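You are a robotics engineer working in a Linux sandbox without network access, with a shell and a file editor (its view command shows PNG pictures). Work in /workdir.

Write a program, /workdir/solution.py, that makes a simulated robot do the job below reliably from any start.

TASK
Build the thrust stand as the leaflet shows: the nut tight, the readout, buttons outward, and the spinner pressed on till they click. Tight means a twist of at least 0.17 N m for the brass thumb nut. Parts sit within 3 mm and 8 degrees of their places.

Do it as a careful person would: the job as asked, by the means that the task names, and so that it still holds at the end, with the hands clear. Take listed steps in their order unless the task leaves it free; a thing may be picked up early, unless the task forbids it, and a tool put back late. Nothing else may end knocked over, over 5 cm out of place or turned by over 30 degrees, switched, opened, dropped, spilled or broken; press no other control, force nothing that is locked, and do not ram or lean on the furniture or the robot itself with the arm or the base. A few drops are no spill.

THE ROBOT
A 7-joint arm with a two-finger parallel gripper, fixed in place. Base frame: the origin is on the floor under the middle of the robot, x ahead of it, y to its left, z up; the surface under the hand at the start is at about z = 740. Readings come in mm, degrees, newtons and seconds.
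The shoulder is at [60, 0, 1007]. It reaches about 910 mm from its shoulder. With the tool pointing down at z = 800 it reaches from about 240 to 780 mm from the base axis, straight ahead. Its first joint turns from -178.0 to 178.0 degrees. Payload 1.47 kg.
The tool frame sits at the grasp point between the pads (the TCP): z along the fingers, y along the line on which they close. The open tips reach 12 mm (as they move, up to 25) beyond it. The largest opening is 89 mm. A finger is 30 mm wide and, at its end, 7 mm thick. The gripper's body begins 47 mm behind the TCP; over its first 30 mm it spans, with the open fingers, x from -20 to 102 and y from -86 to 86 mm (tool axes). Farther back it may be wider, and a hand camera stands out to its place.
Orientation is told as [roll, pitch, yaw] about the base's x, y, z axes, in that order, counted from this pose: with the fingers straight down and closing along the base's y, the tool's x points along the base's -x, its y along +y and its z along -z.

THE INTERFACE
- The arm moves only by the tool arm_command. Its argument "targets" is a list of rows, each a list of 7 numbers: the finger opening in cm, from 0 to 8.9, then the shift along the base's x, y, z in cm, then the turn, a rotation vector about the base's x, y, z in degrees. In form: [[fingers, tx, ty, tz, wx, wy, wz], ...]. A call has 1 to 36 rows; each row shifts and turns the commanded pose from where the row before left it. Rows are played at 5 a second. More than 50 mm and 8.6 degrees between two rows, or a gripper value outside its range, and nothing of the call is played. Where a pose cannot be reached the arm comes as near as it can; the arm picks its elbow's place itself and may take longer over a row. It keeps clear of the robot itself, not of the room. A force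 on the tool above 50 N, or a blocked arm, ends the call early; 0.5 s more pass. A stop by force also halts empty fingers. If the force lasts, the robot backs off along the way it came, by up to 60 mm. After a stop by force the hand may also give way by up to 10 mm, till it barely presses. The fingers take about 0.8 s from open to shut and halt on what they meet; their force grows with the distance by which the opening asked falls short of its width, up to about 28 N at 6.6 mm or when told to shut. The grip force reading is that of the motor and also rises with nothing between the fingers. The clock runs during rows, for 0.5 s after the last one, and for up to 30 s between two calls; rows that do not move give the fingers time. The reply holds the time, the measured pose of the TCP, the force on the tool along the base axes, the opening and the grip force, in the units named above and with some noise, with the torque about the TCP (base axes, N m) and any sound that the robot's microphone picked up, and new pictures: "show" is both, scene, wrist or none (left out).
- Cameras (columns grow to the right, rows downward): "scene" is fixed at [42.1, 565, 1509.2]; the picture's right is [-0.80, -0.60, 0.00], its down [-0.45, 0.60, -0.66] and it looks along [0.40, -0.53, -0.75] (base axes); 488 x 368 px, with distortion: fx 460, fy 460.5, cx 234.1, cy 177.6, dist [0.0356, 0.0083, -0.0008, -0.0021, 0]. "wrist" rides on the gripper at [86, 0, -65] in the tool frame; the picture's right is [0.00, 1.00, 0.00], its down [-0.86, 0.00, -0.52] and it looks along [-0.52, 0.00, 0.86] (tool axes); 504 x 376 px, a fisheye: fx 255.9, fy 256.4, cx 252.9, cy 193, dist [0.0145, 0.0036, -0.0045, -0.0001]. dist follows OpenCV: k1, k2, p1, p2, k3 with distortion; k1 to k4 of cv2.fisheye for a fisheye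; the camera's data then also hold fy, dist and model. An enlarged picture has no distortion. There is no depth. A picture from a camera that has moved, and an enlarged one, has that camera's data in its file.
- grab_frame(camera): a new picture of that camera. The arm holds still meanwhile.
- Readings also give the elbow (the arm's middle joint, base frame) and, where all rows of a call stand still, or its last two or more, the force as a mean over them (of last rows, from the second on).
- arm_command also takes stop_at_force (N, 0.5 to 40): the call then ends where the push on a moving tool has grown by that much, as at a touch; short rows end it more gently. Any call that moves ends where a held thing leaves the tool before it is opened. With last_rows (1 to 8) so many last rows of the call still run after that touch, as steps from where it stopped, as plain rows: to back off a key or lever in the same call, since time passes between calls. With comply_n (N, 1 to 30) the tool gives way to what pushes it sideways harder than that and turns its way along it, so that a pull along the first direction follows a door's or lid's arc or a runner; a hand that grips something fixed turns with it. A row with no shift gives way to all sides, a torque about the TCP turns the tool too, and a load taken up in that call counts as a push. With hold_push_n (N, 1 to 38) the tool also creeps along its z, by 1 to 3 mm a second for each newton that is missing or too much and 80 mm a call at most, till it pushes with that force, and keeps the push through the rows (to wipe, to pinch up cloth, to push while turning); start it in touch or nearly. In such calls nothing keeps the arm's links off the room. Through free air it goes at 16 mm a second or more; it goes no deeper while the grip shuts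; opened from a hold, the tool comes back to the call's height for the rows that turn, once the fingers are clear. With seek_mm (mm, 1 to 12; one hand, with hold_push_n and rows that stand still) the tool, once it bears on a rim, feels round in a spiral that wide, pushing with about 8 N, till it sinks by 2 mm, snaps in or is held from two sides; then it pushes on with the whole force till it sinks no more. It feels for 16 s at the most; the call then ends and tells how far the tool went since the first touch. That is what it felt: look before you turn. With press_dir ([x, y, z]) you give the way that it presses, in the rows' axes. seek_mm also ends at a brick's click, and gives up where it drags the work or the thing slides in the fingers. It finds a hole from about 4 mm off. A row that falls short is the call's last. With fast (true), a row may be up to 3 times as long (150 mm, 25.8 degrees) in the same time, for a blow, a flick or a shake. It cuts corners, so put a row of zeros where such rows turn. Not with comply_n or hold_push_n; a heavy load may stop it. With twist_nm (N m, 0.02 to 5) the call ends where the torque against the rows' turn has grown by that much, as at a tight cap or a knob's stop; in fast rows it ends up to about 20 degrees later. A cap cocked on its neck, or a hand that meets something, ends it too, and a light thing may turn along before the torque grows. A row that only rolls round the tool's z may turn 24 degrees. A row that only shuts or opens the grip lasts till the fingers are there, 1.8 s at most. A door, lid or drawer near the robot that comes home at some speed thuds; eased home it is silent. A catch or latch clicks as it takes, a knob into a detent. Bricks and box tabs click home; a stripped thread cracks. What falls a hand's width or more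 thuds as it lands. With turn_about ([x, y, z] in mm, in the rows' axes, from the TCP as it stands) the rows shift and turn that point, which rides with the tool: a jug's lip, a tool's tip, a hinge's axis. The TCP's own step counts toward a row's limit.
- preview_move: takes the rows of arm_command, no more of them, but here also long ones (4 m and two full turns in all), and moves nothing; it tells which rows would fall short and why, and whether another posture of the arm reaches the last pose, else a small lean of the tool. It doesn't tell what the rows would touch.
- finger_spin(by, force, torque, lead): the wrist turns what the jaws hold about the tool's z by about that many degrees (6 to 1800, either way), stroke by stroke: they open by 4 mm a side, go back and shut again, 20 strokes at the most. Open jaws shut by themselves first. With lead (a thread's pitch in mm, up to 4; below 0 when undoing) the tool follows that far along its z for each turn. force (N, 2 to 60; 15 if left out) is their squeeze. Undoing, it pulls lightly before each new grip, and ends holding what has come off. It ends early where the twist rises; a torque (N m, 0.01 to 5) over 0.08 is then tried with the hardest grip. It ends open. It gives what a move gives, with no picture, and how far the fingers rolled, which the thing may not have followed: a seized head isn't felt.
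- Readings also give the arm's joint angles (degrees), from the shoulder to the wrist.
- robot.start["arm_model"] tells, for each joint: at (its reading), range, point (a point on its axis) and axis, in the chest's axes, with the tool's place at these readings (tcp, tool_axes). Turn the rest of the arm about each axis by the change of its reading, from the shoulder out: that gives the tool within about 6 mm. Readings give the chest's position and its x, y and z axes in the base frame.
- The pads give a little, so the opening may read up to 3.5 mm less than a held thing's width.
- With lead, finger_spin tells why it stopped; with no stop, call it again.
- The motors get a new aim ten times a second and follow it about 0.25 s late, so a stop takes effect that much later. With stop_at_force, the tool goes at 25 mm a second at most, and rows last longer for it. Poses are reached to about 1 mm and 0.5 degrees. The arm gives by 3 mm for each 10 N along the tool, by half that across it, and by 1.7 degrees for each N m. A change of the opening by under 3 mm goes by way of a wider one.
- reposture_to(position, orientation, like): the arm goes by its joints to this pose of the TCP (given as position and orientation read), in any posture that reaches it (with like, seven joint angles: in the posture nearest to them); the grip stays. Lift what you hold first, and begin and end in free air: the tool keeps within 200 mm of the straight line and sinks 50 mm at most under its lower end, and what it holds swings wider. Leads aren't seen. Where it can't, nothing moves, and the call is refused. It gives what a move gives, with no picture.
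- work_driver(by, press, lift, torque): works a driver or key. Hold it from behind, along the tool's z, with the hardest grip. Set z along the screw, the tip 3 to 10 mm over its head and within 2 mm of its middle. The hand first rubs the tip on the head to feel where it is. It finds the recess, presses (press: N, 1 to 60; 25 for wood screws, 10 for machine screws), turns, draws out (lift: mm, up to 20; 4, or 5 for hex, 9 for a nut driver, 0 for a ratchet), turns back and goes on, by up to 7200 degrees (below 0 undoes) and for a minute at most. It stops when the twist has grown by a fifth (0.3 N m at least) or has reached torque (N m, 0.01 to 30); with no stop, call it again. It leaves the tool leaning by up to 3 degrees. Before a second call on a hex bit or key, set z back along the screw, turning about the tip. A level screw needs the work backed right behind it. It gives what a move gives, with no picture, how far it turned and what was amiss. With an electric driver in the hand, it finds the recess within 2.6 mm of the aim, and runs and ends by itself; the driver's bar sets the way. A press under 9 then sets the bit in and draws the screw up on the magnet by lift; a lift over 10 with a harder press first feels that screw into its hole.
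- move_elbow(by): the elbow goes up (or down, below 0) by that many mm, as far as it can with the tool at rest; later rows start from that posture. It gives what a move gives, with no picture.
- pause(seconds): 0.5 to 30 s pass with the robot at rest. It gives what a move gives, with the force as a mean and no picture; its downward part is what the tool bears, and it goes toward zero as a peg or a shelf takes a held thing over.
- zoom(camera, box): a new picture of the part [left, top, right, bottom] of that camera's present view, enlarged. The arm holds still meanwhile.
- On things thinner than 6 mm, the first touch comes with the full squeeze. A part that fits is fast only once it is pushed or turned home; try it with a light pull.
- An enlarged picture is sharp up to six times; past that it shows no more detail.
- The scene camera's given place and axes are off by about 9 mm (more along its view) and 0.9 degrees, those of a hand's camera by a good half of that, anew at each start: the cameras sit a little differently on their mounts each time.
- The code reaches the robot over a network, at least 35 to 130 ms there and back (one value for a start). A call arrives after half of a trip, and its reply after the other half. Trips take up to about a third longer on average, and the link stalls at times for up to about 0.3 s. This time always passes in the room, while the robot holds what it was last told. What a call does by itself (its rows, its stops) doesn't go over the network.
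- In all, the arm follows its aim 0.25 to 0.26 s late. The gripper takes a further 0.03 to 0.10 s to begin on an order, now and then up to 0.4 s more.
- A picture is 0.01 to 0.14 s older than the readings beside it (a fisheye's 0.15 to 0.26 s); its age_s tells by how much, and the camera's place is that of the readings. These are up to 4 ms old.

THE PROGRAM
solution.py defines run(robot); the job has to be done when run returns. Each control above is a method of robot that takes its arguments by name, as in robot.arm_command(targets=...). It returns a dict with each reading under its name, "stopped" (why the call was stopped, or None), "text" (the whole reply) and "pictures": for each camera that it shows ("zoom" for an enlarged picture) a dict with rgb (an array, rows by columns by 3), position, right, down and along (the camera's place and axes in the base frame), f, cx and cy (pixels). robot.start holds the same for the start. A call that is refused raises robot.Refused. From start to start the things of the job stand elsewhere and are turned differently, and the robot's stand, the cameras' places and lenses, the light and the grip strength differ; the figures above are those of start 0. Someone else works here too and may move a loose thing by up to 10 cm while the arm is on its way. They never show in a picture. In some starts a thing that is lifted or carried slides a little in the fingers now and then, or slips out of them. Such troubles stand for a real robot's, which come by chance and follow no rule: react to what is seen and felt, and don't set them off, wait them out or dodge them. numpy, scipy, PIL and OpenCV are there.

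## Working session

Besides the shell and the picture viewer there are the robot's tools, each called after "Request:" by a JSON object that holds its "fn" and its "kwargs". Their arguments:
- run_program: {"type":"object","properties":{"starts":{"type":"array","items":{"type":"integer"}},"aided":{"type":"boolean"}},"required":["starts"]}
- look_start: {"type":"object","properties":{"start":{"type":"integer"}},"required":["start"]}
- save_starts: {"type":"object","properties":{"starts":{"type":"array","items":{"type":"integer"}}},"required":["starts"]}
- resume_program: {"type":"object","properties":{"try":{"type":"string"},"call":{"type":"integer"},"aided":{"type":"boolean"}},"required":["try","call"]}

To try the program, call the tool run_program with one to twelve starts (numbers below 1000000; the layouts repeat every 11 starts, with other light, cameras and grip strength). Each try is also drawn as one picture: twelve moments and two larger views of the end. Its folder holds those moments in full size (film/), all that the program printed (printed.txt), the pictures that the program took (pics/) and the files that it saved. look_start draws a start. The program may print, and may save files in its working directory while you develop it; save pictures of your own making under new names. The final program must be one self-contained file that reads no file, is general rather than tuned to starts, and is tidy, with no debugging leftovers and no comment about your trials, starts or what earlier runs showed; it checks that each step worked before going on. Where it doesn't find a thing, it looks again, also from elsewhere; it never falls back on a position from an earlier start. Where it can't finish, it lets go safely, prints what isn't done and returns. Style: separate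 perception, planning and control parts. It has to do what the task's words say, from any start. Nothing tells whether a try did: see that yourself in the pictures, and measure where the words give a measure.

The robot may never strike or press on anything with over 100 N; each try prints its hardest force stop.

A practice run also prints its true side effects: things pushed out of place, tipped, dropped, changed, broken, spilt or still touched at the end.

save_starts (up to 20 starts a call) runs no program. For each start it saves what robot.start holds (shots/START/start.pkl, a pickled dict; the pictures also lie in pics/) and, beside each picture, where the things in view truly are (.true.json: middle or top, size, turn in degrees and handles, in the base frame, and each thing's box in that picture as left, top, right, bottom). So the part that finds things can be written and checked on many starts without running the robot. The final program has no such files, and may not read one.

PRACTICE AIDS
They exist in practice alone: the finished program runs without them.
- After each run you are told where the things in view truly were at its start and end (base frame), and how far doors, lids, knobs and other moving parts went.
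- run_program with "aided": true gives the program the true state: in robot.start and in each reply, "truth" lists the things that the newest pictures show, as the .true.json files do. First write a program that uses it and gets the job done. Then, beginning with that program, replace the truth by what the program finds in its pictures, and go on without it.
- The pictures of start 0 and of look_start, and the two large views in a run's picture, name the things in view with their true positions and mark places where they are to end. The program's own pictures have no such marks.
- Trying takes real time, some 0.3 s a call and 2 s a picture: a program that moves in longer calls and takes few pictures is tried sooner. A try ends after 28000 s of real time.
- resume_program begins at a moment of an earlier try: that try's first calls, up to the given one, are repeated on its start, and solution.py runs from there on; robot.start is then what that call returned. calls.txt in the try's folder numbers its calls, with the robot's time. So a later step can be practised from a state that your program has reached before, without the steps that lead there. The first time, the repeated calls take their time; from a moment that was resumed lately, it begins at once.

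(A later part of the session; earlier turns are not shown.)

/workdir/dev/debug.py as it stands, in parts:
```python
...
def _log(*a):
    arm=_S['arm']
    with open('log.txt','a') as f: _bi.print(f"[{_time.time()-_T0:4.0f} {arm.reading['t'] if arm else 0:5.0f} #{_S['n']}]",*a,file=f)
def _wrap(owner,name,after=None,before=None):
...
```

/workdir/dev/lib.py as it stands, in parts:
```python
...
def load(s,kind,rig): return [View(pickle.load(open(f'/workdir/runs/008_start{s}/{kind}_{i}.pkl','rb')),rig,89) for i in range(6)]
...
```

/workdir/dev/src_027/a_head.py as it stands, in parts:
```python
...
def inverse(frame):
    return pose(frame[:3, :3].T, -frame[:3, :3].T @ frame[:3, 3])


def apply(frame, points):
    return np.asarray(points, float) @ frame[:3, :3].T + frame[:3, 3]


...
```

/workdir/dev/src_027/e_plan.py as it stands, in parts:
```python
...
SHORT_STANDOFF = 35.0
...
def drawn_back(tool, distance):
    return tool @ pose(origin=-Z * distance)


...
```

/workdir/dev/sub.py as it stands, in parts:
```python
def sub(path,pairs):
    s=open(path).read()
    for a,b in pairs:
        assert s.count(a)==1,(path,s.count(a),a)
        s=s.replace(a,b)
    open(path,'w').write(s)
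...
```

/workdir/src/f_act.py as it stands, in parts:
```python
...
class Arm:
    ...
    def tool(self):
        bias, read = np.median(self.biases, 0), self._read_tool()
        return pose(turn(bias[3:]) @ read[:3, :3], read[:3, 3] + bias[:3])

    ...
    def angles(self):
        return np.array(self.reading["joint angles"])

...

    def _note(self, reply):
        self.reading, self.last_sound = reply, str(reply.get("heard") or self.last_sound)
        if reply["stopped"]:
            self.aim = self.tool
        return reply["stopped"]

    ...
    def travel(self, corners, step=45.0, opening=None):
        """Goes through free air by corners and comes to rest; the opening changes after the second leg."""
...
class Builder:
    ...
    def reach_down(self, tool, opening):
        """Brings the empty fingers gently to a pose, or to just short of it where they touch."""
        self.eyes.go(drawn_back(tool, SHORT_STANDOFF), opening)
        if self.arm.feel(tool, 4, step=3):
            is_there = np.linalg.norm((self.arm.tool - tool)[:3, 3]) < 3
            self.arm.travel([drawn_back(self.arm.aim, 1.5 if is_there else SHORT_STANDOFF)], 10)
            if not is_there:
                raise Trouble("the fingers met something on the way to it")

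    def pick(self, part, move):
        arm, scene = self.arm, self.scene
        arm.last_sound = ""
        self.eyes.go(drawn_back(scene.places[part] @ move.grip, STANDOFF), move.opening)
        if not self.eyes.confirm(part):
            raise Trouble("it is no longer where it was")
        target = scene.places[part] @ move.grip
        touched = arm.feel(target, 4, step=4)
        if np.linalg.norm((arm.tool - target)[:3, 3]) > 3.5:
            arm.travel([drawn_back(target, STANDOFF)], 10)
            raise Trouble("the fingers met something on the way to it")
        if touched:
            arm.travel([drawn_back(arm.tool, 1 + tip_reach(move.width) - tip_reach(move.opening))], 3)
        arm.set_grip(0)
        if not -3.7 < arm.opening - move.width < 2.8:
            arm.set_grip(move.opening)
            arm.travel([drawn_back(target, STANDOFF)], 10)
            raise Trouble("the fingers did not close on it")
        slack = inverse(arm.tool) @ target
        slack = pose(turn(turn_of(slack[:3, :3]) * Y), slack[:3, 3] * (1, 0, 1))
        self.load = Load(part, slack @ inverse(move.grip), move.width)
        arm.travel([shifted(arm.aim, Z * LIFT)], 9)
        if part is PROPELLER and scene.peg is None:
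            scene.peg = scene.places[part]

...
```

```bash
cd /workdir; ls runs/027_start236 | head; ls runs/027_start236/pics | head -100 | tr '\n' ' '; cat dev/debug.py | head -120; grep -l "fingers met something" runs/02[4-7]*/log.txt
```

```text
calls.txt
film
film.png
held083.pkl
held116.pkl
held143.pkl
held189.pkl
held223.pkl
held250.pkl
held320.pkl
000_scene.json 000_scene.png 000_wrist.json 000_wrist.png 006_zoom.json 006_zoom.png 011_zoom.json 011_zoom.png 014_zoom.json 014_zoom.png 018_zoom.json 018_zoom.png 021_zoom.json 021_zoom.png 025_zoom.json 025_zoom.png 028_zoom.json 028_zoom.png 032_zoom.json 032_zoom.png 036_zoom.json 036_zoom.png 039_zoom.json 039_zoom.png 043_zoom.json 043_zoom.png 047_zoom.json 047_zoom.png 050_zoom.json 050_zoom.png 054_zoom.json 054_zoom.png 058_zoom.json 058_zoom.png 061_zoom.json 061_zoom.png 065_zoom.json 065_zoom.png 069_zoom.json 069_zoom.png 073_zoom.json 073_zoom.png 076_zoom.json 076_zoom.png 080_zoom.json 080_zoom.png 083_zoom.json 083_zoom.png 087_zoom.json 087_zoom.png 090_zoom.json 090_zoom.png 099_zoom.json 099_zoom.png 100_zoom.json 100_zoom.png 115_zoom.json 115_zoom.png 119_zoom.json 119_zoom.png 123_zoom.json 123_zoom.png 126_zoom.json 126_zoom.png 130_zoom.json 130_zoom.png 138_zoom.json 138_zoom.png 139_zoom.json 139_zoom.png 147_zoom.json 147_zoom.png 150_zoom.json 150_zoom.png 154_zoom.json 154_zoom.png 157_zoom.json 157_zoom.png 161_zoom.json 161_zoom.png 169_zoom.json 169_zoom.png 170_zoom.json 170_zoom.png 177_zoom.json 177_zoom.png 181_zoom.json 181_zoom.png 193_zoom.json 193_zoom.png 196_zoom.json 196_zoom.png 199_zoom.json 199_zoom.png 202_zoom.json 202_zoom.png 206_zoom.json 206_zoom.png 209_zoom.json 209_zoom.png 

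# ---- dev only ----
import time as _time, pickle as _pickle, builtins as _bi, traceback as _tb
np.set_printoptions(precision=2,suppress=True,linewidth=200)
_T0=_time.time(); _S={'arm':None,'n':0,'depth':0}
import warnings; warnings.simplefilter('ignore',UserWarning)
def _show(T): return np.round(np.r_[T[:3,3],Rotation.from_matrix(T[:3,:3]).as_euler('xyz',degrees=True)],1)
def _log(*a):
    arm=_S['arm']
    with open('log.txt','a') as f: _bi.print(f"[{_time.time()-_T0:4.0f} {arm.reading['t'] if arm else 0:5.0f} #{_S['n']}]",*a,file=f)
def _wrap(owner,name,after=None,before=None):
    f=getattr(owner,name) if not isinstance(owner,dict) else owner[name]
    def g(*a,**k):
        if before: before(*a,**k)
        r=f(*a,**k)
        if after: after(r,*a,**k)
        return r
    if isinstance(owner,dict): owner[name]=g
    else: setattr(owner,name,g)
_G=globals()
def _init(r,self,robot): _S['arm']=self
_wrap(Arm,'__init__',_init)
def _note(r,self,reply):
    _S['n']+=1
    if reply.get('heard') or (r and 'changed by as much' not in r): _log('   note',(r or '')[:90],reply.get('heard'),reply['joint angles'],reply['gripper_width'],reply['position'])
    if 'short' in reply['text']: _log('   SHORT',reply['text'][:300].replace('\n',' '))
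_wrap(Arm,'_note',_note)
_S['views']=[]
def _vinit(r,self,picture,rig,opening):
    _S['n']+=1; self.id=_S['n']; _S['views'].append((self.id,{k:picture[k] for k in ('position','right','down','along','f','cx','cy')},opening))
    cv2.imwrite(f'v{self.id:03d}.png',picture['rgb'][:,:,::-1]); _pickle.dump(_S['views'],open('views.pkl','wb'))
_wrap(View,'__init__',_vinit)
def _ids(vs): return [v.id for v in vs]
def _dump(sc,rig):
    _pickle.dump(dict(corr=rig.correction,table=sc.table,base=sc.base,board=sc.board,leaflet=sc.leaflet,peg=sc.peg,places={p.name:T for p,T in sc.places.items()},fitted=[p.name for p in sc.fitted],clutter=None if sc.clutter is None else sc.clutter.data),open(f"scene{_S['n']:03d}.pkl",'wb'))
_wrap(_G,'calibrate',lambda r,rig,base,views:_log('calib',_show(r),_show(rig.correction),np.array([quality(BASE,r,[v]) for v in views]),_ids(views)))
_wrap(_G,'sight_part',lambda r,part,floor,*a,**k:_log(' sight',part.name,round(r[0],2),None if r[1] is None else _show(r[1]),_ids(floor.views)[0]))
_wrap(_G,'find_flat',lambda r,*a:_log(' flat',round(r[0],2),_show(r[1])))
def _insp0(self,part): _S['i0']=_S['n']; _S['T0']=self.scene.places[part]
def _insp(r,self,part,*a):
    sc=self.scene
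    if not r: _log('inspect',part.name,'FAILED',_show(_S['T0']),_S.get('q'),[v[0] for v in _S['views'] if v[0]>_S['i0']]); return _dump(sc,self.arm.rig)
    T=sc.places[part]; vs=self.close_views[part]
    _log('inspect',part.name,_show(T),np.array([quality(part.shape,T,[v],sc.things(part)) for v in vs]),_ids(vs),np.array(sc.misfit(part)) if sc.is_over_seat(part,sc.middle(part),15) else ''); _dump(sc,self.arm.rig)
_wrap(Eyes,'inspect',_insp,_insp0)
def _conf(r,self,part):
    sc=self.scene; T=sc.places[part]; _log(' confirm',r,_show(T),np.array([quality(part.shape,T,[v],sc.things(part)) for v in self.close_views[part]]) if r else _S.get('q'))
_wrap(Eyes,'confirm',_conf)
def _held(r,part,expected,view,anywhere=False):
    d=inverse(view.tool); a=apply(d@r[1],part.shape.middle)-apply(d@expected,part.shape.middle)
    _log(' held','ANY' if anywhere else '',view.id,round(r[0],2),round(quality(part.shape,expected,[view]),2),'shift',a,'turn',turn_of((d@r[1]@inverse(d@expected))[:3,:3]))
    _pickle.dump((part.name,expected),open(f'held{view.id:03d}.pkl','wb'))
_wrap(_G,'held_pose',_held)
def _move(m,self,part,failed,is_due=True):
    if m is None: return _log('move NONE')
    a,b=self.scene.places[part]@m.grip,m.goal@m.grip
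    _log('move',part.name,'FIT' if m.fits else f'DOWN {_show(m.goal)}',m.width,m.opening,'tilt',round(angle_between(a[:3,2],-Z)),round(angle_between(b[:3,2],-Z)),'at',np.round(m.grip[:3,3]))
_wrap(Planner,'next_move',_move)
def _state(tag):
    def f(r,self,*a,**k):
        arm=_S['arm']; b=_S.get('b'); extra=''
        if b and b.load and _S.get('rest') is not None: extra=f"off {(arm.tool@b.load.frame-_S['rest'])[:3,3]}"
        _log('  ',tag,r if tag!='push' else a,f"err {(arm.tool-arm.aim)[:3,3]}" if not r and tag=='feel' else '','F',arm.reading['wrist_force'],'w',arm.opening,extra)
    return f
for _n in ('feel','push','spin'): _wrap(Arm,_n,_state(_n))
_wrap(Arm,'set_grip',lambda r,self,o:o==0 and _log('   shut',self.opening,self.reading['grasp_force'],self.reading['wrist_force'],self.angles.round()))
def _binit(r,self,robot): _S['b']=self
_wrap(Builder,'__init__',_binit)
def _slide(self,rest,*a): _S['rest']=rest; _log('   start off',(self.arm.tool@self.load.frame-rest)[:3,3],self.arm.angles.round())
_wrap(Builder,'slide_on',None,_slide)
for _n in ('let_go','set_down'): _wrap(Builder,_n,None,lambda *a:_S.update(rest=None))
for _n in ('press_home','swing_propeller','rake','put_aside','accept'): _wrap(Builder,_n,None,lambda *a,n=_n:_log(n.upper(),*[p.name if hasattr(p,'name') else _show(p) for p in a[1:]]))
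_wrap(Eyes,'overlook',None,lambda self,p,*a:_log('overlook',len(p)))
_wrap(Arm,'reposture',lambda r,self,g:_log('REPOSTURE',self.angles),lambda self,g:_log('twisted',self.angles))
def _cb(self,load): _S['base0']=self.scene.base
_wrap(Eyes,'check_base',lambda r,self,load:_log(' base',_show(self.scene.base),(self.scene.base-_S['base0'])[:2,3],_S['q']),_cb)
_wrap(_G,'quality',lambda r,*a,**k:_S.update(q=round(r,2)))
def _trouble(self,*a): Exception.__init__(self,*a); _log('TROUBLE',*a,_tb.extract_stack()[-3].name,_tb.extract_stack()[-4].name)
Trouble.__init__=_trouble
runs/024_start19/log.txt
runs/027_start236/log.txt
```

```bash
cd /workdir; ls runs/027_start236/v27* runs/027_start236/v29* runs/027_start236/v31* ; grep -B5 -A3 "fingers met something" runs/024_start19/log.txt | cut -c1-200; grep -h -A1 "confirm True" runs/02[67]*/log.txt | grep -c "feel True"; grep -h -A1 "confirm True" runs/02[67]*/log.txt | grep -c "feel False"; grep -h -B2 -A2 "confirm True" runs/02[67]*/log.txt | grep -B3 -A1 "feel True" | cut -c1-200 | head -80
```

```text
runs/027_start236/v271.png
runs/027_start236/v277.png
runs/027_start236/v291.png
runs/027_start236/v297.png
runs/027_start236/v311.png
runs/027_start236/v319.png
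[1399   963 #446]  sight propeller 0.61 [481.8  35.4 757.8 -19.3 -11.3  71.9] 440
[1422   984 #453] inspect propeller [481.5  35.6 757.  -19.1 -11.3  71.8] [0.73 0.55] [449, 453] 
[1424   984 #453] move propeller DOWN [ 491.5  314.9  748.     0.     0.  -143.9] 14.8 23.8 tilt 19 15 at [-4.  0. 30.]
[1434   996 #456]  confirm True [481.5  35.5 756.9 -18.9 -11.3  71.7] [0.73 0.55 0.74]
[1437   998 #457]    feel True  F [-0.2, 0.4, -0.3] w 23.9 
[1439  1000 #458] TROUBLE the fingers met something on the way to it carry_out bring
[1451  1011 #465] inspect motor [463.2 111.2 855.6  -0.    0.   -0.4] [0.62 0.67] [462, 465] [ 0.29 -0.23  0.    0.01]
[1464  1021 #471] inspect propeller [481.4  35.2 757.  -19.6 -10.5  71.6] [0.56 0.73] [468, 471] 
[1466  1021 #471] move propeller DOWN [ 491.5  314.9  748.     0.     0.  -143.9] 14.8 23.8 tilt 20 15 at [-4.  0. 30.]
[1473  1027 #474]  confirm True [481.4  35.2 757.  -19.5 -10.8  71.5] [0.57 0.73 0.73]
[1475  1029 #475]    feel True  F [0.6, 0.5, 0.2] w 23.5 
[1477  1031 #476] TROUBLE the fingers met something on the way to it carry_out bring
[1490  1042 #483] inspect motor [463.3 111.2 855.5  -0.    0.   -0.3] [0.59 0.66] [480, 483] [ 0.34 -0.41  0.    0.12]
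[1501  1052 #489] inspect propeller [481.6  35.3 756.9 -19.6 -10.7  71.6] [0.57 0.71] [486, 489] 
[1506  1052 #489] move propeller DOWN [ 491.5  314.9  748.     0.     0.  -143.9] 14.8 23.8 tilt 20 15 at [-4.  0. 30.]
[1512  1058 #492]  confirm True [481.6  35.4 756.8 -19.1 -10.9  71.5] [0.57 0.71 0.74]
[1514  1061 #493]    feel True  F [0.0, 0.7, -0.2] w 23.3 
[1516  1062 #494] TROUBLE the fingers met something on the way to it carry_out bring
[1529  1074 #501] inspect motor [463.  111.2 855.5  -0.   -0.   -0.3] [0.51 0.65] [498, 501] [ 0.13 -0.41  0.    0.15]
[1540  1084 #507] inspect propeller [481.6  35.3 757.1 -19.6 -10.5  71.5] [0.55 0.71] [504, 507] 
[1544  1084 #507] move propeller DOWN [ 491.5  314.9  748.     0.     0.  -143.9] 14.8 23.8 tilt 20 15 at [-4.  0. 30.]
[1550  1090 #510]  confirm True [481.6  35.5 756.9 -19.1 -10.9  71.5] [0.55 0.71 0.72]
[1553  1092 #511]    feel True  F [0.3, 0.0, 0.5] w 23.8 
[1556  1094 #512] TROUBLE the fingers met something on the way to it carry_out bring
[1569  1105 #519] inspect motor [463.2 111.5 855.3  -0.    0.   -0.1] [0.58 0.63] [516, 519] [ 0.48 -0.56  0.    0.32]
[1581  1116 #526] inspect propeller [481.5  35.2 756.8 -19.8 -10.9  71.5] [0.56 0.71] [522, 526] 
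[1583  1116 #526] move propeller DOWN [ 491.5  314.9  748.     0.     0.  -143.9] 14.8 23.8 tilt 20 15 at [-4.  0. 30.]
[1588  1123 #528] twisted [ 120.3   27.9 -138.   114.5   30.    86.4   92.2]
[1591  1127 #529] REPOSTURE [  2.5 -14.8  -0.1 110.5  -0.2  84.4   0.4]
[1598  1133 #532]  confirm True [481.5  35.1 757.1 -19.6 -10.8  71.4] [0.54 0.71 0.73]
[1600  1135 #533]    feel True  F [0.4, -0.4, -0.7] w 23.1 
[1603  1137 #534] TROUBLE the fingers met something on the way to it carry_out bring
[1616  1148 #541] inspect motor [463.2 111.5 855.4  -0.    0.   -0.3] [0.58 0.66] [538, 541] [ 0.42 -0.48  0.    0.1 ]
[1629  1159 #547] inspect propeller [481.4  35.1 756.9 -19.5 -10.5  71.5] [0.55 0.71] [544, 547] 
[1633  1159 #547] move propeller DOWN [ 491.5  314.9  748.     0.     0.  -143.9] 14.8 23.8 tilt 20 15 at [-4.  0. 30.]
[1640  1165 #550]  confirm True [481.4  35.1 757.  -19.2 -10.8  71.4] [0.56 0.71 0.75]
[1642  1167 #551]    feel True  F [-1.3, 0.2, 1.1] w 24.1 
[1644  1169 #552] TROUBLE the fingers met something on the way to it carry_out bring
[1656  1180 #559] inspect motor [463.1 111.5 855.4  -0.   -0.   -0.3] [0.55 0.66] [556, 559] [ 0.39 -0.44  0.    0.1 ]
[1668  1190 #565] inspect propeller [481.4  35.2 756.9 -19.5 -10.9  71.5] [0.56 0.71] [562, 565] 
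[1670  1190 #565] move propeller DOWN [ 491.5  314.9  748.     0.     0.  -143.9] 14.8 23.8 tilt 19 15 at [-4.  0. 30.]
[1677  1196 #568]  confirm True [481.5  35.3 757.  -19.6 -11.   71.5] [0.57 0.7  0.72]
[1679  1199 #569]    feel True  F [-1.0, 0.5, 0.3] w 23.1 
[1682  1200 #570] TROUBLE the fingers met something on the way to it carry_out bring
3
184
[1179   623 #267] inspect spinner [400.3 229.5 747.7   0.    0.   -0. ] [0.66 0.73] [263, 267] 
[1180   623 #267] move spinner FIT 20 38.0 tilt 0 0 at [ 0.  0. 27.]
[1190   634 #271]  confirm True [400.4 229.5 747.7  -0.    0.   -0.6] [0.66 0.72 0.73]
[1194   638 #272]    feel True  F [0.7, -0.1, -0.3] w 37.9 
[1197   640 #273] TROUBLE the fingers met something on the way to it carry_out bring
--
[1226   664 #287] inspect spinner [400.4 229.6 747.7  -0.    0.   -0.6] [0.62 0.72] [283, 287] 
[1226   664 #287] move spinner FIT 20 38.0 tilt 0 0 at [ 0.  0. 27.]
[1238   675 #291]  confirm True [400.4 229.6 747.7  -0.    0.   -0.7] [0.61 0.73 0.72]
[1242   679 #292]    feel True  F [-0.7, -0.1, 1.2] w 37.6 
[1245   681 #293] TROUBLE the fingers met something on the way to it carry_out bring
--
[1277   705 #307] inspect spinner [400.3 229.5 747.7   0.    0.   -1.3] [0.65 0.72] [303, 307] 
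[1277   705 #307] move spinner FIT 20 38.0 tilt 0 0 at [ 0.  0. 27.]
[1288   716 #311]  confirm True [400.2 229.6 747.7  -0.    0.   -1.2] [0.64 0.72 0.72]
[1292   720 #312]    feel True  F [-0.6, -0.1, -0.6] w 37.8 
[1295   722 #314]    shut 19.5 28.0 [-0.4, -0.2, 0.0] [ 23.   9.  11. 142.  -3.  29. -52.]
```

View /workdir/runs/027_start236/pics/271_zoom.png

```text
The path /workdir/runs/027_start236/pics/271_zoom.png does not exist. Please provide a valid path.
```

```bash
cd /workdir; python3 -c "
import cv2,numpy as np
ims=[cv2.imread(f'runs/027_start236/v{n}.png') for n in (263,267,271,291,311)]
ims=[cv2.resize(i,(400,400)) for i in ims]
cv2.imwrite('/tmp/m.png',np.hstack(ims))
"; grep -n "scene\|board\|flat" runs/027_start236/log.txt | head; python3 - <<'E'
import pickle,numpy as np
np.set_printoptions(precision=1,suppress=True)
s=pickle.load(open('/workdir/runs/027_start236/scene267.pkl','rb'))
for k,v in s.items():
    if k=='places':
        for n,T in v.items(): print(n,T[:3,3])
    elif k!='clutter': print(k,v)
print(None if s['clutter'] is None else len(s['clutter']))
E
```

```text
3:[  76    43 #36]  flat 0.84 [735.1 107.5 739.7  -0.   -0.  -96.6]
5:[ 129    72 #54]  flat 0.87 [518.8 133.1 747.7  -0.    0.  -91.4]
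corr [[ 1.  -0.   0.  -0.5]
 [ 0.   1.  -0.   1.8]
 [-0.   0.   1.   0.2]
 [ 0.   0.   0.   1. ]]
table 739.7115174115592
base [[ -0.    1.   -0.  488.5]
 [ -1.   -0.    0.  134.8]
 [  0.    0.    1.  747.7]
 [  0.    0.    0.    1. ]]
board [[ -0.    1.    0.  518.8]
 [ -1.   -0.   -0.  133.1]
 [ -0.   -0.    1.  747.7]
 [  0.    0.    0.    1. ]]
leaflet [[ -0.1   1.    0.  737.4]
 [ -1.   -0.1   0.  107.9]
 [  0.   -0.    1.  739.7]
 [  0.    0.    0.    1. ]]
peg [[ -0.2  -1.   -0.  574.5]
 [  1.   -0.2   0.  -47.2]
 [ -0.    0.    1.  751.4]
 [  0.    0.    0.    1. ]]
propeller [508.9 109.8 893. ]
motor post [509.5 110.1 795.5]
readout [454.8 155.5 765.7]
motor [509.  109.5 855.4]
thumb nut [511.3 174.2 795.7]
load cell [510.1 142.  775.7]
spinner [400.3 229.5 747.7]
fitted ['readout', 'load cell', 'thumb nut', 'motor post', 'motor', 'propeller']
3048
```

View /tmp/m.png

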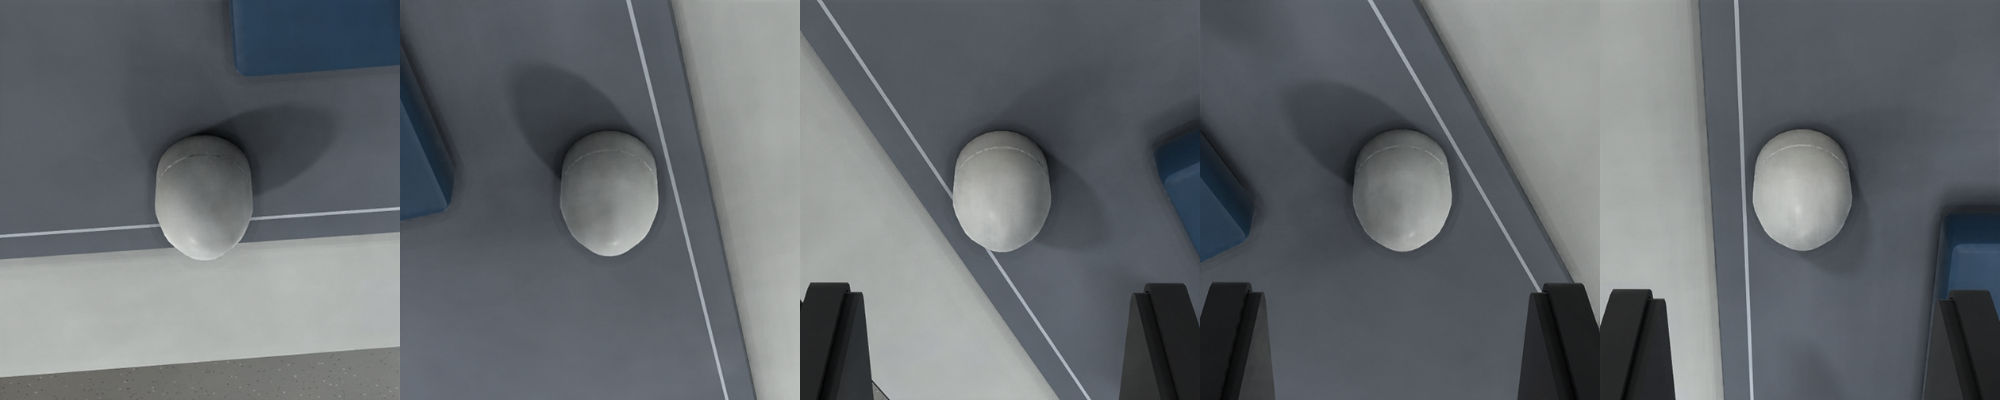

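```bash
cd /workdir; python3 - <<'E'
import re,glob,numpy as np
np.set_printoptions(precision=2,suppress=True)
for f in sorted(glob.glob('runs/02[67]*/log.txt')):
    L=open(f).read().split('\n'); out=[]
    for i,l in enumerate(L):
        if 'confirm True' in l and 'feel False' in L[i+1]:
            m=re.search(r'err \[(.*?)\]',L[i+1]); out.append(np.array(m.group(1).split(),float))
    o=np.array(out); print(f[5:17],o[:,2],np.abs(o[:,:2]).max().round(2))
E
grep -n "feel\|shut" runs/027_start236/log.txt | cut -c1-160 | head -50; cat runs/027_start236/printed.txt
```

```text
026_start121 [ 0.52 -2.4  -0.75 -0.45  0.57  0.28 -0.24 -0.79  0.65] 2.37
026_start122 [ 0.28  0.4   1.21  1.45  0.4  -0.41  0.29 -0.5   0.08] 1.49
026_start123 [-1.36 -0.3   1.27 -0.83  0.76 -0.39  0.6   0.1   0.96] 1.74
026_start124 [-1.16 -0.23 -0.08  0.68 -0.45  0.84 -0.51  0.03 -0.57] 1.2
026_start125 [-1.07 -0.16 -0.11  0.14  0.64  0.73  0.06  0.43] 1.9
026_start126 [ 0.1  -0.86  1.19  0.38  0.03 -0.24  0.36] 2.51
026_start127 [ 0.37 -0.46  0.63  1.32  1.   -0.66 -1.48 -0.58 -0.11 -0.49] 1.91
026_start128 [-0.83 -0.88 -0.08 -0.03  0.61  0.18 -1.29  0.64 -0.22  0.3  -0.41] 1.31
026_start129 [ 0.4  -0.42  0.2   1.2  -0.35  0.6   1.29 -1.16  0.08] 2.57
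026_start130 [-1.35  0.91 -1.34 -0.25 -0.04 -0.01  1.12] 2.15
027_start231 [-0.19 -1.23  0.17  0.23 -0.96 -0.21  1.31  1.2   0.8  -0.03] 1.75
027_start232 [ 0.29 -1.57  1.5   0.42  0.08  0.06  0.73  0.03 -0.17 -0.87  0.83 -0.19] 1.36
027_start233 [ 0.31 -1.04 -1.04  0.17 -1.42 -0.4  -0.36  0.61 -0.14  0.5 ] 1.34
027_start234 [ 0.42  0.86 -0.98 -1.28 -0.53 -0.43  0.1   0.75] 1.27
027_start235 [-0.65  1.65 -0.12  0.95  0.96 -0.36  1.25] 2.06
027_start236 [ 0.15 -0.88 -1.64  1.11  0.7  -1.16] 1.01
027_start237 [-0.79  0.08  0.65 -0.85 -0.31  0.42  0.78 -0.62  1.56  0.66] 2.15
027_start238 [-0.55 -0.25 -0.83 -0.76  0.58 -0.87  0.69 -0.19 -0.58 -0.1  -0.6 ] 1.32
027_start239 [ 0.4   2.69 -1.86 -0.78  2.21 -1.43  0.79] 1.68
027_start240 [ 0.54 -0.59  0.25  0.22  0.09  0.09  0.6  -0.71] 1.28
027_start241 [ 1.94 -0.6   0.89  0.03  0.22 -1.56  0.2 ] 2.14
18:[ 402   140 #76]    feel False err [0.85 1.01 0.15] F [-0.2, -0.4, 0.4] w 51.1 
19:[ 404   142 #77]    shut 38.1 27.8 [-0.3, -0.1, 0.7] [ 10.  35.  18. 104. -15.  44.  40.]
23:[ 443   155 #85]    feel True  F [0.2, -0.3, -0.4] w 38.1 off [-0.23 -0.29  2.83]
32:[ 530   205 #109]    feel False err [-0.15  0.48 -0.88] F [0.1, 0.1, -0.4] w 40.1 
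33:[ 532   207 #110]    shut 22.0 28.2 [0.0, -1.5, -0.3] [ 38.  19.   2. 128.  -1.  33. 163.]
37:[ 582   227 #118]    feel True  F [2.2, 1.9, -0.1] w 22.0 off [-0.32 -0.71 -0.06]
43:[ 628   262 #136]    feel False err [-0.61 -0.39 -1.64] F [-0.3, 0.0, -0.3] w 42.3 
44:[ 630   264 #137]    shut 22.1 27.9 [0.1, -0.8, 0.8] [ 41.  38.  -9.  97.   8.  46. 118.]
48:[ 659   278 #145]    feel True  F [1.1, 0.7, -0.5] w 22.1 off [-0.03  0.54  0.11]
50:[ 685   302 #156]    feel False err [-0.93 -1.24 -0.79] F [0.4, -0.3, -0.1] w 36.4 
60:[ 957   480 #182]    feel False err [ 0.88 -0.03  1.11] F [-0.9, -0.8, -0.2] w 40.3 
61:[ 959   481 #183]    shut 21.9 27.3 [0.0, 0.8, -0.3] [  6.  22.  24. 119. -13.  42. -91.]
65:[ 983   494 #191]    feel True  F [0.1, -1.0, 1.0] w 21.9 off [ 0.38 -0.33 -0.22]
72:[1046   537 #215]    feel False err [-0.33 -0.54  0.7 ] F [0.1, 0.4, -0.2] w 48.4 
73:[1048   538 #216]    shut 30.0 28.1 [0.9, -0.5, -0.3] [ -7.  33. -11. 107.   9.  41.  69.]
77:[1078   553 #225]    feel True  F [0.1, -1.0, 1.3] w 30.0 off [-0.19 -0.28 -0.15]
83:[1118   584 #243]    feel False err [-0.43  0.38 -1.16] F [0.0, 0.0, 0.9] w 32.8 
84:[1121   586 #244]    shut 15.2 27.8 [0.6, 0.2, 0.6] [ -13.   25.    8.  118.   -6.   37. -104.]
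88:[1146   600 #252]    feel True  F [-0.7, -0.1, 0.5] w 15.2 off [-0.08  0.34  0.56]
94:[1194   638 #272]    feel True  F [0.7, -0.1, -0.3] w 37.9 
100:[1242   679 #292]    feel True  F [-0.7, -0.1, 1.2] w 37.6 
106:[1292   720 #312]    feel True  F [-0.6, -0.1, -0.6] w 37.8 
107:[1295   722 #314]    shut 19.5 28.0 [-0.4, -0.2, 0.0] [ 23.   9.  11. 142.  -3.  29. -52.]
111:[1318   735 #322]    feel True  F [-0.3, 0.4, 1.2] w 19.5 off [ 0.48 -0.19 -0.35]
114:[1340   754 #333]    feel False err [ 0.51 -0.4  -0.48] F [0.3, 0.1, -0.5] w 0.0 
115:[1344   756 #334]    feel True  F [-0.8, -0.4, 0.1] w 0.0 
spinner: the fingers met something on the way to it
spinner: the fingers met something on the way to it
The thrust stand is built.
```

```bash
cd /workdir; cat > solution.py <<'E'
def run(robot):
    r = robot.pause(seconds=0.5)
    print(r["text"])
    for k in range(4):
        r = robot.arm_command(targets=[[3.8,0,0,-0.4,0,0,0]]*3, stop_at_force=4)
        print(r["position"], r["orientation"], r["wrist_force"], r["joint angles"], r["stopped"])
    for k in range(8):
        r = robot.arm_command(targets=[[3.8,0,0,-0.1,0,0,0]], stop_at_force=4)
        print(r["position"], r["orientation"], r["wrist_force"], r["torque"], r["joint angles"], r["stopped"])
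        if r["stopped"]:
            print(r["text"]); break
    robot.grab_frame(camera="scene"); robot.grab_frame(camera="wrist")
E
cat runs/027_start236/calls.txt | head -3
```

```text
1 1.0 s arm_command
2 2.4 s arm_command
3 5.0 s arm_command
```

Request:
{"fn": "resume_program", "kwargs": {"try": "027_start236", "call": 271}}

```text
start 236: the program ran to its end; ended at 508 s after 15 calls; force stops 0; side effects: none; picture: runs/028_start236/film.png
truly, at the start (base frame, mm): thrust stand base middle [488.0, 134.0, 778.0], turned -91.0 degrees; load cell middle [433.0, 329.0, 763.0], turned 59.0 degrees; motor post middle [505.0, 247.0, 783.0], turned -140.0 degrees; test motor middle [593.0, -163.0, 768.0], turned -92.0 degrees; green test propeller middle [574.0, -48.0, 757.0], turned -76.0 degrees; brass thumb nut middle [560.0, 324.0, 755.0], turned -110.0 degrees; spinner cap middle [400.0, 229.0, 760.0], turned -36.0 degrees; readout module middle [569.0, 252.0, 758.0], turned 176.0 degrees; grey work board middle [518.0, 133.0, 749.0], turned -91.0 degrees
truly, at the end (base frame, mm): thrust stand base middle [488.0, 134.0, 778.0], turned -91.0 degrees; load cell middle [515.0, 138.0, 806.0], turned -90.0 degrees; motor post middle [505.0, 247.0, 783.0], turned -140.0 degrees; green test propeller middle [574.0, -48.0, 757.0], turned -76.0 degrees; brass thumb nut middle [560.0, 324.0, 755.0], turned -110.0 degrees; spinner cap middle [400.0, 229.0, 760.0], turned -36.0 degrees; readout module middle [454.0, 155.0, 776.0], turned -91.0 degrees; grey work board middle [518.0, 133.0, 749.0], turned -91.0 degrees; thrust stand leaflet middle [832.0, 98.0, 873.0], turned -97.0 degrees
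t: 496.2
position: [410.2, 231.3, 880.4]
orientation: [6.3, 7.9, -10.0]
wrist_force: [-0.2, -0.1, 0.2]
mean force: [0.07, 0.15, 0.04]
torque: [0.02, 0.02, 0.02]
gripper_width: 38.2
grasp_force: 0.1
joint angles: [-50.6, 83.1, 104.2, 127.4, -67.8, 90.8, -90.5]
elbow: [284.4, -190.4, 1054.2]
chest position: [0.1, -0.1, 1007.1]
chest axes: [[1.0, 0.0, 0.0], [0.0, 1.0, 0.0], [0.0, 0.0, 1.0]]
[410.2, 230.8, 869.0] [6.3, 8.0, -10.0] [0.3, -0.6, -0.4] [-50.7, 84.5, 103.0, 128.0, -69.5, 90.6, -90.4] None
[411.4, 231.9, 856.6] [6.3, 8.0, -10.0] [0.4, -0.3, 0.7] [-50.7, 84.9, 101.3, 128.3, -70.9, 89.5, -90.6] None
[411.2, 231.1, 845.1] [6.3, 7.9, -10.0] [-0.2, -0.1, 0.6] [-51.2, 85.3, 99.7, 129.1, -72.2, 88.4, -90.7] None
[411.4, 231.0, 832.8] [6.3, 7.9, -10.0] [-0.7, 0.8, -0.6] [-51.3, 85.8, 98.0, 129.5, -73.6, 87.3, -90.8] None
[411.4, 231.0, 831.8] [6.3, 7.9, -10.0] [0.6, 0.1, 0.6] [0.01, 0.02, 0.03] [-51.3, 85.8, 97.9, 129.6, -73.7, 87.2, -90.8] None
[411.4, 231.0, 831.9] [6.3, 7.9, -10.0] [-0.6, 0.1, 0.5] [-0.01, 0.01, -0.02] [-51.3, 85.8, 97.9, 129.6, -73.7, 87.2, -90.8] None
[411.2, 231.0, 831.0] [6.3, 7.9, -10.0] [-0.2, -0.9, 0.0] [0.02, 0.02, 0.0] [-51.3, 85.8, 97.7, 129.6, -73.8, 87.1, -90.8] None
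[411.3, 231.1, 828.7] [6.3, 7.9, -10.0] [0.1, 0.5, 0.3] [0.02, -0.02, 0.01] [-51.4, 85.9, 97.4, 129.7, -74.1, 86.9, -90.8] None
[411.1, 231.2, 827.8] [6.3, 7.9, -10.0] [-1.0, -0.5, -0.2] [0.06, 0.02, 0.01] [-51.4, 85.9, 97.3, 129.7, -74.2, 86.8, -90.8] None
[411.1, 231.2, 826.7] [6.3, 7.9, -10.0] [-0.2, 0.3, -0.1] [0.03, 0.0, -0.01] [-51.4, 85.9, 97.1, 129.7, -74.3, 86.7, -90.8] None
[411.1, 231.2, 825.5] [6.3, 7.9, -10.0] [-0.3, 0.9, -0.2] [-0.02, 0.03, 0.02] [-51.4, 86.0, 96.9, 129.8, -74.4, 86.6, -90.8] None
[411.5, 231.3, 824.5] [6.3, 7.9, -10.0] [0.2, 0.1, -1.1] [0.01, -0.01, -0.02] [-51.4, 86.0, 96.8, 129.8, -74.6, 86.5, -90.8] None
```

```bash
cd /workdir; python3 - <<'E'
exec(open('dev/sub.py').read())
sub('src/f_act.py',[
('''    def _note(self, reply):
''','''    def is_short_of(self, goal, margin):
        """Whether the tool, going along its fingers, has stopped before a pose or beside it."""
        x, y, z = apply(inverse(goal), self.tool[:3, 3])
        return np.linalg.norm((x, y, min(z, 0.0))) > margin

    def _note(self, reply):
'''),
('''            is_there = np.linalg.norm((self.arm.tool - tool)[:3, 3]) < 3
            self.arm.travel([drawn_back(self.arm.aim, 1.5 if is_there else SHORT_STANDOFF)], 10)
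            if not is_there:
''','''            is_blocked = self.arm.is_short_of(tool, 3.0)
            self.arm.travel([drawn_back(self.arm.aim, SHORT_STANDOFF if is_blocked else 1.5)], 10)
            if is_blocked:
'''),
('''        if np.linalg.norm((arm.tool - target)[:3, 3]) > 3.5:
''','''        if arm.is_short_of(target, 3.5):
'''),
])
sub('dev/debug.py',[
('''def _binit(''','''_wrap(Arm,'is_short_of',lambda r,self,goal,margin:(r or np.linalg.norm((self.tool-goal)[:3,3])>2.5) and _log('   short',r,apply(inverse(goal),self.tool[:3,3]),self.angles.round()))
def _binit('''),
])
E
cat dev/drops.py; cat dev/build.sh; cat src/d_see.py | sed -n 1,330p
```

```text
# ---- dev only: lets go of parts on purpose, to exercise the recovery ----
_D={'rng':None,'count':{}}
_travel=Arm.travel
def _dropping(self,corners,step=45.0,opening=None):
    b=_S['b']
    if _D['rng'] is None: _D['rng']=np.random.default_rng(int(self.robot.start['pictures']['wrist']['rgb'].sum()))
    rng=_D['rng']
    if b.load and len(corners)>=3 and _D['count'].get(b.load.part,0)<1 and rng.random()<DROP_CHANCE.get(b.load.part.name,0):
        _D['count'][b.load.part]=1
        legs=[self._eased(s,g,step,j) for s,g,j in zip([self.aim]+corners,corners,[self.angles[6]]*3+[0.0]*len(corners))]
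        rows=sum(legs,[]); k=int(min(len(rows)-1,len(legs[0])+len(legs[1])+rng.integers(2,12))); k=min(k,32); out=[]
        for i,t in enumerate(rows[:k+3]):
            g=0 if i<k else min(8.9,(b.load.width+14)/10)
            out.append(np.round(np.r_[g,(t[:3,3]-self.aim[:3,3])/10,turn_of(t[:3,:3]@self.aim[:3,:3].T)],5).tolist()); self.aim=t
        self._note(self.robot.arm_command(targets=out)); self.set_grip(0)
        raise Trouble('TEST DROP')
    return _travel(self,corners,step,opening)
Arm.travel=_dropping
DROP_CHANCE={'readout':.5,'load cell':.5,'thumb nut':.7,'motor post':.7,'motor':.7,'propeller':.5,'spinner':.8}
#!/bin/sh
# build.sh [dev [extra.py ...]]
cd /workdir; cat src/[a-f]_*.py > solution.py
if [ "$1" = dev ]; then shift; cat dev/debug.py "$@" >> solution.py; fi
python3 -m pyflakes solution.py 2>/dev/null; python3 -c "import ast;ast.parse(open('solution.py').read())"
# ======================================================================================================
# Perception
# ======================================================================================================

def ramp(value, zero, one):
    return np.clip((value - zero) / (one - zero), 0, 1)


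def colour_map(rgb, name):
    """How much each pixel is of a colour, from 0 to 1."""
    hue, saturation, value = cv2.split(cv2.cvtColor(rgb / 255, cv2.COLOR_RGB2HSV))
    if name == "black":
        return ramp(value, 0.33, 0.23)
    if name == "light":
        return ramp(saturation, 0.35, 0.25) * ramp(value, 0.15, 0.24)
    middle, width, paleness = HUES[name]
    vivid = ramp(saturation, paleness, 1.4 * paleness) * ramp(value, 0.08, 0.16)
    return ramp(np.abs(wrapped(hue - middle)), width + 5, width) * vivid


def unhidden(eye, points, blockers):
    """Which points can be seen from eye past the (shape, pose) pairs of blockers."""
    seen = np.ones(len(points), bool)
    rays = points - eye
    lengths = (rays * rays).sum(1)
    for shape, frame in blockers:
        offset = apply(frame, shape.middle) - eye
        nearest = rays * np.clip(rays @ offset / lengths, 0, 1)[:, None] - offset
        close = seen & ((nearest * nearest).sum(1) < shape.radius ** 2)
        if close.any():
            local = inverse(frame)
            seen[close] = ~shape.hides(apply(local, eye), apply(local, points[close]))
    return seen


@dataclass
class Rig:
    """The true wrist camera as seen from the place that the robot gives for it."""
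    correction: np.ndarray = field(default_factory=pose)


def given_tool(picture):
    """The tool's pose as it follows from the place that the robot gives for a wrist picture."""
    axes = Rotation.from_matrix(np.c_[picture["right"], picture["down"], picture["along"]]).as_matrix()
    return pose(axes, picture["position"]) @ inverse(CAMERA_IN_TOOL)


class View:
    """One enlarged picture of the wrist camera."""

    def __init__(self, picture, rig, opening):
        self.rgb = picture["rgb"]
        self.f, self.centre = picture["f"], np.array([picture["cx"], picture["cy"]])
        self.tool, self.rig = given_tool(picture), rig
        self.given = self.tool @ CAMERA_IN_TOOL
        self.size = np.array(self.rgb.shape[1::-1])
        self.fingers = fingers_shape(round(opening))

    @property
    def frame(self):
        return self.given @ self.rig.correction

    @property
    def eye(self):
        return self.frame[:3, 3]

    def project(self, points):
        """Pixels and depths of points."""
        local = apply(inverse(self.frame), points)
        depth = np.maximum(local[..., 2], 1.0)
        return local[..., :2] / depth[..., None] * self.f + self.centre, depth

    def sample(self, image, points, shifts):
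        """The values of an image of this view at points, a row for each shift of them."""
        frame = self.frame
        points, shifts = (np.float32(some @ frame[:3, :3]) for some in (points - frame[:3, 3], shifts))
        x, y, depth = (shifts[:, None, axis] + points[:, axis] for axis in range(3))
        scale = np.float32(self.f) / np.maximum(depth, 1)
        return cv2.remap(image, x * scale + float(self.centre[0]), y * scale + float(self.centre[1]), cv2.INTER_LINEAR)

    def rays(self, pixels):
        flat = (np.asarray(pixels, float) - self.centre) / self.f
        return unit(np.concatenate([flat, np.ones_like(flat[..., :1])], -1) @ self.frame[:3, :3].T)

    def on_level(self, pixels, z):
        """Where the rays of pixels meet the level z."""
        rays = self.rays(pixels)
        return self.eye + rays * ((z - self.eye[2]) / np.minimum(rays[..., 2:], -1e-3))

    def scale(self, point):
        """Pixels for each mm at a point."""
        return self.f / float(self.project(point)[1])

    def inside(self, pixels):
        return ((pixels > 3) & (pixels < self.size - 4)).all(-1)

    def sees(self, points, blockers=()):
        """Which points are in the picture and behind neither the fingers nor a (shape, pose) of blockers."""
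        points = np.atleast_2d(points)
        pixels = self.project(points)[0]
        seen = self.inside(pixels)
        if np.any(seen):
            seen[seen] = unhidden(self.eye, points[seen], [(self.fingers, self.tool)] + list(blockers))
        return seen

    def blurred(self, sigma):
        return self._blurred(round(sigma, 1))

    @lru_cache(maxsize=8)
    def _blurred(self, sigma):
        return cv2.GaussianBlur(np.float32(self.rgb), (0, 0), sigma)

    @lru_cache(maxsize=30)
    def colour(self, name):
        return colour_map(self.blurred(0.7), name)

    def edge_field(self, sigma):
        """Thin edges, spread by sigma pixels, as vectors of their strength and their doubled direction."""
        return self._spread_edges(1.3 ** round(np.log(max(sigma, 0.9)) / np.log(1.3)))

    @lru_cache(maxsize=14)
    def _spread_edges(self, sigma):
        return cv2.GaussianBlur(self._thin_edges(), (0, 0), sigma) * (2.5 * sigma)

    def bumps(self, radius):
        """How much whiter a round spot of about radius pixels is than what lies around it on every side."""
        disc = cv2.getStructuringElement(cv2.MORPH_ELLIPSE, (2 * round(0.4 * radius) + 1,) * 2)
        body, reach = cv2.morphologyEx(self.blurred(0.7).min(2), cv2.MORPH_OPEN, disc), round(1.7 * radius)
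        ends = [np.round(reach * (1 + facing(angle)[:2])).astype(int).tolist() for angle in range(0, 360, 45)]
        spokes = [cv2.line(np.zeros((2 * reach + 1,) * 2, np.uint8), (reach, reach), end, 1) for end in ends]
        around = np.max([cv2.erode(body, spoke) for spoke in spokes], 0)
        return cv2.GaussianBlur(np.sqrt((body - around) / (body + 20)), (0, 0), 0.5 * radius)

    @lru_cache(maxsize=12)
    def _thin_edges(self):
        image = self.blurred(1.0)
        dx, dy = (cv2.Sobel(image, cv2.CV_32F, *order, scale=1 / 8) for order in ((1, 0), (0, 1)))
        xx, yy, xy = (dx * dx).sum(2), (dy * dy).sum(2), (dx * dy).sum(2)
        angle = np.arctan2(2 * xy, xx - yy) / 2
        slope = np.sqrt(np.hypot(xx - yy, 2 * xy))
        columns, rows = np.meshgrid(*(np.arange(n, dtype=np.float32) for n in self.size))
        ahead, astern = (cv2.remap(slope, columns + s * np.cos(angle), rows + s * np.sin(angle), cv2.INTER_LINEAR)
                         for s in (1, -1))
        strength = ramp(slope, 2.5, 9) * (slope >= ahead) * (slope > astern)
        return np.dstack([strength * np.cos(2 * angle), strength * np.sin(2 * angle)]).astype(np.float32)


def agreement(shape, frame, views, blur, shifts=np.zeros((1, 3)), samples=90, blockers=()):
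    """How well the views show a shape at a pose, from 0 to 1, for each shift of that pose.

    blur is how far, in mm, an edge may lie from where it is expected.
    """
    edge_sum, edge_count = np.zeros(len(shifts)), 0
    colour_sum, colour_count = np.zeros((len(COLOURS), len(shifts))), np.zeros((len(COLOURS), 1))
    middle = apply(frame, shape.middle)
    for view in views:
        eye = apply(inverse(frame), view.eye)
        (points, tangents), (spots, kinds) = shape.outline(eye, samples), shape.colours(eye)
        points, tangents, spots = apply(frame, points), tangents @ frame[:3, :3].T, apply(frame, spots)
        edges_seen, spots_seen = np.split(view.sees(np.r_[points, spots], blockers), [len(points)])
        if edges_seen.any():
            points, tangents = points[edges_seen], tangents[edges_seen]
            u, v = unit(view.project(points + 0.1 * tangents)[0] - view.project(points)[0]).T.astype(np.float32)
            found = view.sample(view.edge_field(blur * view.scale(middle)), points, shifts)
            edge_sum += np.clip(found[..., 0] * (v * v - u * u) - found[..., 1] * (2 * u * v), 0, 1).sum(1)
            edge_count += len(points)
        for kind in np.unique(kinds[spots_seen]):
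            these = spots[spots_seen & (kinds == kind)]
            colour_sum[kind] += view.sample(view.colour(COLOURS[kind]), these, shifts).sum(1)
            colour_count[kind] += len(these)
    weight = np.minimum(colour_count, 6)
    shares = 0.1 + 0.9 * colour_sum / np.maximum(colour_count, 1)
    colour = np.exp((weight * np.log(shares)).sum(0) / (weight.sum() + 1))
    return edge_sum / (edge_count + 0.15 * samples) * colour ** 0.7


def match_edges(shape, frame, view, reach, blockers=()):
    """Finds the picture's edges within about reach mm of a shape's outline.

    Gives the outline's points, the normals of the planes through the eye and the edges found, the points'
    distances from those planes, and weights.
    """
    points, tangents = shape.outline(apply(inverse(frame), view.eye))
    points, tangents = apply(frame, points), tangents @ frame[:3, :3].T
    seen = view.sees(points, blockers)
    if not seen.any():
        return np.zeros((0, 3)), np.zeros((0, 3)), np.zeros(0), np.zeros(0)
    points, tangents = points[seen], tangents[seen]
    pixels, depth = view.project(points)
    along = unit(view.project(points + 0.1 * tangents)[0] - pixels)
    across = along[:, ::-1] * (-1, 1)
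    step = max(0.5, reach * view.f / np.median(depth) / 10)
    steps = np.arange(-12, 13)
    profile = 0
    for aside in (-2, 0, 2):
        at = (pixels + aside * step * along)[:, None] + step * steps[:, None] * across[:, None]
        at = at.astype(np.float32)
        profile = profile + cv2.remap(view.blurred(max(0.6, 0.7 * step)), at[..., 0], at[..., 1], cv2.INTER_LINEAR,
                                      borderMode=cv2.BORDER_REPLICATE) / 3
    slope = np.linalg.norm(profile[:, 2:] - profile[:, :-2], axis=2)
    before, here, after = slope[:, :-2], slope[:, 1:-1], slope[:, 2:]
    merit = np.sqrt(here) * (here >= after) * (here > before) * np.exp(-0.5 * (steps[2:-2] / 6) ** 2)
    best = (np.arange(len(points)), merit.argmax(1))
    fraction = 0.5 * (before - after)[best] / np.minimum((before - 2 * here + after)[best], -1e-6)
    found = pixels + (step * (steps[2:-2][best[1]] + np.clip(fraction, -1, 1)))[:, None] * across
    normals = unit(np.cross(view.rays(found), view.rays(found + along)))
    return points, normals, ((points - view.eye) * normals).sum(1), ramp(here[best], 4, 20) * (merit[best] > 0)


def _motion_rows(points, normals, frame):
    """How the distances grow as the points shift along, and turn about, the axes of a frame."""
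    axes = frame[:3, :3]
    return np.c_[normals @ axes, np.radians(np.cross(points - frame[:3, 3], normals)) @ axes]


def _robust_step(rows, distances, weights, reach, stiffness, so_far):
    """The least-squares step that passes over stray edges, with springs that resist the whole way so far."""
    step = np.zeros(rows.shape[1])
    for spread in (0.6, 0.45, 0.3, 0.25, 0.25):
        kept = weights / (1 + ((distances + rows @ step) / (spread * reach)) ** 2) ** 2
        normal = rows.T @ (rows * kept[:, None]) + np.diag(stiffness + 0.05)
        step = -np.linalg.solve(normal, rows.T @ (kept * distances) + stiffness * so_far)
    return step


SURE = 0.55
FAR = 30.0
UNKNOWN_HEADROOM = 290.0
STAND_HEADROOM = 200.0
LOOSE_HEADROOM = 88.0
CARRY_HEADROOM = 44.0
GROUND_ALLOWANCE = 3.5
FREE = np.zeros(6)
LEVEL = np.array([0, 0, 0, 1e4, 1e4, 0])
SLIDING = np.array([0, 0, 1e4, 1e4, 1e4, 0])


def refine(shape, frame, views, reaches, stiffness=FREE, axes=np.eye(3), blockers=()):
    """Moves a pose till the shape's outline lies on the edges of the views; stiffness is along axes."""
    so_far = np.zeros(6)
    for reach in reaches:
        pivot = pose(axes, apply(frame, shape.middle))
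        matches = [match_edges(shape, frame, view, reach, blockers) for view in views]
        points, normals, distances, weights = (np.concatenate(column) for column in zip(*matches))
        step = _robust_step(_motion_rows(points, normals, pivot), distances, weights, reach, stiffness, so_far)
        frame = nudged(pivot, step) @ inverse(pivot) @ frame
        so_far += step
    return frame


def grid(reach, step, heights=(0,)):
    line = np.arange(-round(reach / step), round(reach / step) + 1) * step
    return np.array([(x, y, z) for x in line for y in line for z in heights], float)


def best_shift(shape, frame, views, blur, shifts, blockers=()):
    """The best agreement among shifts of a pose, and that pose."""
    scores = agreement(shape, frame, views, blur, shifts, blockers=blockers)
    return float(scores.max()), shifted(frame, shifts[scores.argmax()])


def ranked(results):
    return sorted(results, key=lambda result: -result[0])


def quality(shape, frame, views, blockers=(), blur=0.6):
    """The agreement of a fitted pose, with its edges held to about half a millimetre."""
    return float(agreement(shape, frame, views, blur, samples=250, blockers=blockers)[0])


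def turned_about(frame, pivot, rotation):
    return pose(rotation, pivot - rotation @ pivot) @ frame


def calibrate(rig, base, views):
    """Corrects the camera's mount from views of the level base, and gives the base's pose."""
    fits = []
    for view in views:
        shifts = grid(15, 1.5) @ view.frame[:3, :3].T
        fit = best_shift(BASE, base, [view], 2.0, shifts)[1]
        fits.append(refine(BASE, fit, [view], (4, 3, 2, 1.5, 1.2), np.array([0, 0, 0, 1, 1, 1.0])))
    for reach in (1.5, 1.2, 0.8, 0.8):
        matches = []
        for view, fit in zip(views, fits):
            points, normals, _, weights = match_edges(BASE, fit, view, reach)
            matches.append((apply(inverse(fit), points), normals @ view.frame[:3, :3], weights))
        for spread in (12, 4, reach):
            rows, distances = [], []
            for view, (points, normals, _) in zip(views, matches):
                points, normals = apply(base, points), normals @ view.frame[:3, :3].T
                rows.append(np.c_[_motion_rows(points, normals, base), -_motion_rows(points, normals, view.frame)])
                distances.append(((points - view.eye) * normals).sum(1))
            weights = np.concatenate([match[2] for match in matches])
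            step = _robust_step(np.vstack(rows), np.concatenate(distances), weights, spread,
                                np.r_[LEVEL, FREE], np.zeros(12))
            base, rig.correction = nudged(base, step[:6]), nudged(rig.correction, step[6:])
        fits = [base] * len(views)
    return turned_about(base, base[:3, 3], aligning(base[:3, 2], Z))


class Floor:
    """A level grid over all that the arm can reach, onto which pictures are laid."""
    STEP = 5.0

    def __init__(self, views, z, blockers=()):
        xs, ys = np.arange(100, 1100, self.STEP), np.arange(-900, 900, self.STEP)
        self.points = np.dstack(np.meshgrid(xs, ys, indexing="ij") + (np.full((len(xs), len(ys)), float(z)),))
        flat = self.points.reshape(-1, 3)
        self.views = views
        self.seen = [view.sees(flat, blockers).reshape(self.points.shape[:2]) for view in views]
        self.pixels = [view.project(self.points)[0].astype(np.float32) for view in views]

    def mean(self, image_of, doubt=0.2):
        """The mean over the views of image_of(view, pixels for each mm); doubt lowers it where few views see."""
        total = 0
        for view, seen, pixels in zip(self.views, self.seen, self.pixels):
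            image = image_of(view, view.scale(view.on_level(view.size / 2, self.points[0, 0, 2])))
            total = total + seen * cv2.remap(image, pixels[..., 0], pixels[..., 1], cv2.INTER_LINEAR)
        return np.float32(total / (np.sum(self.seen, 0) + doubt))

    def colour(self, name, spread):
        return self.mean(lambda view, scale: cv2.GaussianBlur(view.colour(name), (0, 0), spread * scale))

    def bars(self, length, width):
        """How clearly all four sides of a bar of that size show around each point, whichever way it lies."""
        grey = self.mean(lambda view, scale: view.blurred(1.5 * scale)[..., 1], doubt=1e-3)
        slopes = np.dstack(np.gradient(np.log(grey + 20)))
        slopes *= cv2.erode(np.uint8(np.any(self.seen, 0)), np.ones((3, 3)))[..., None]
        best = 0
        for angle in range(0, 180, 10):
```

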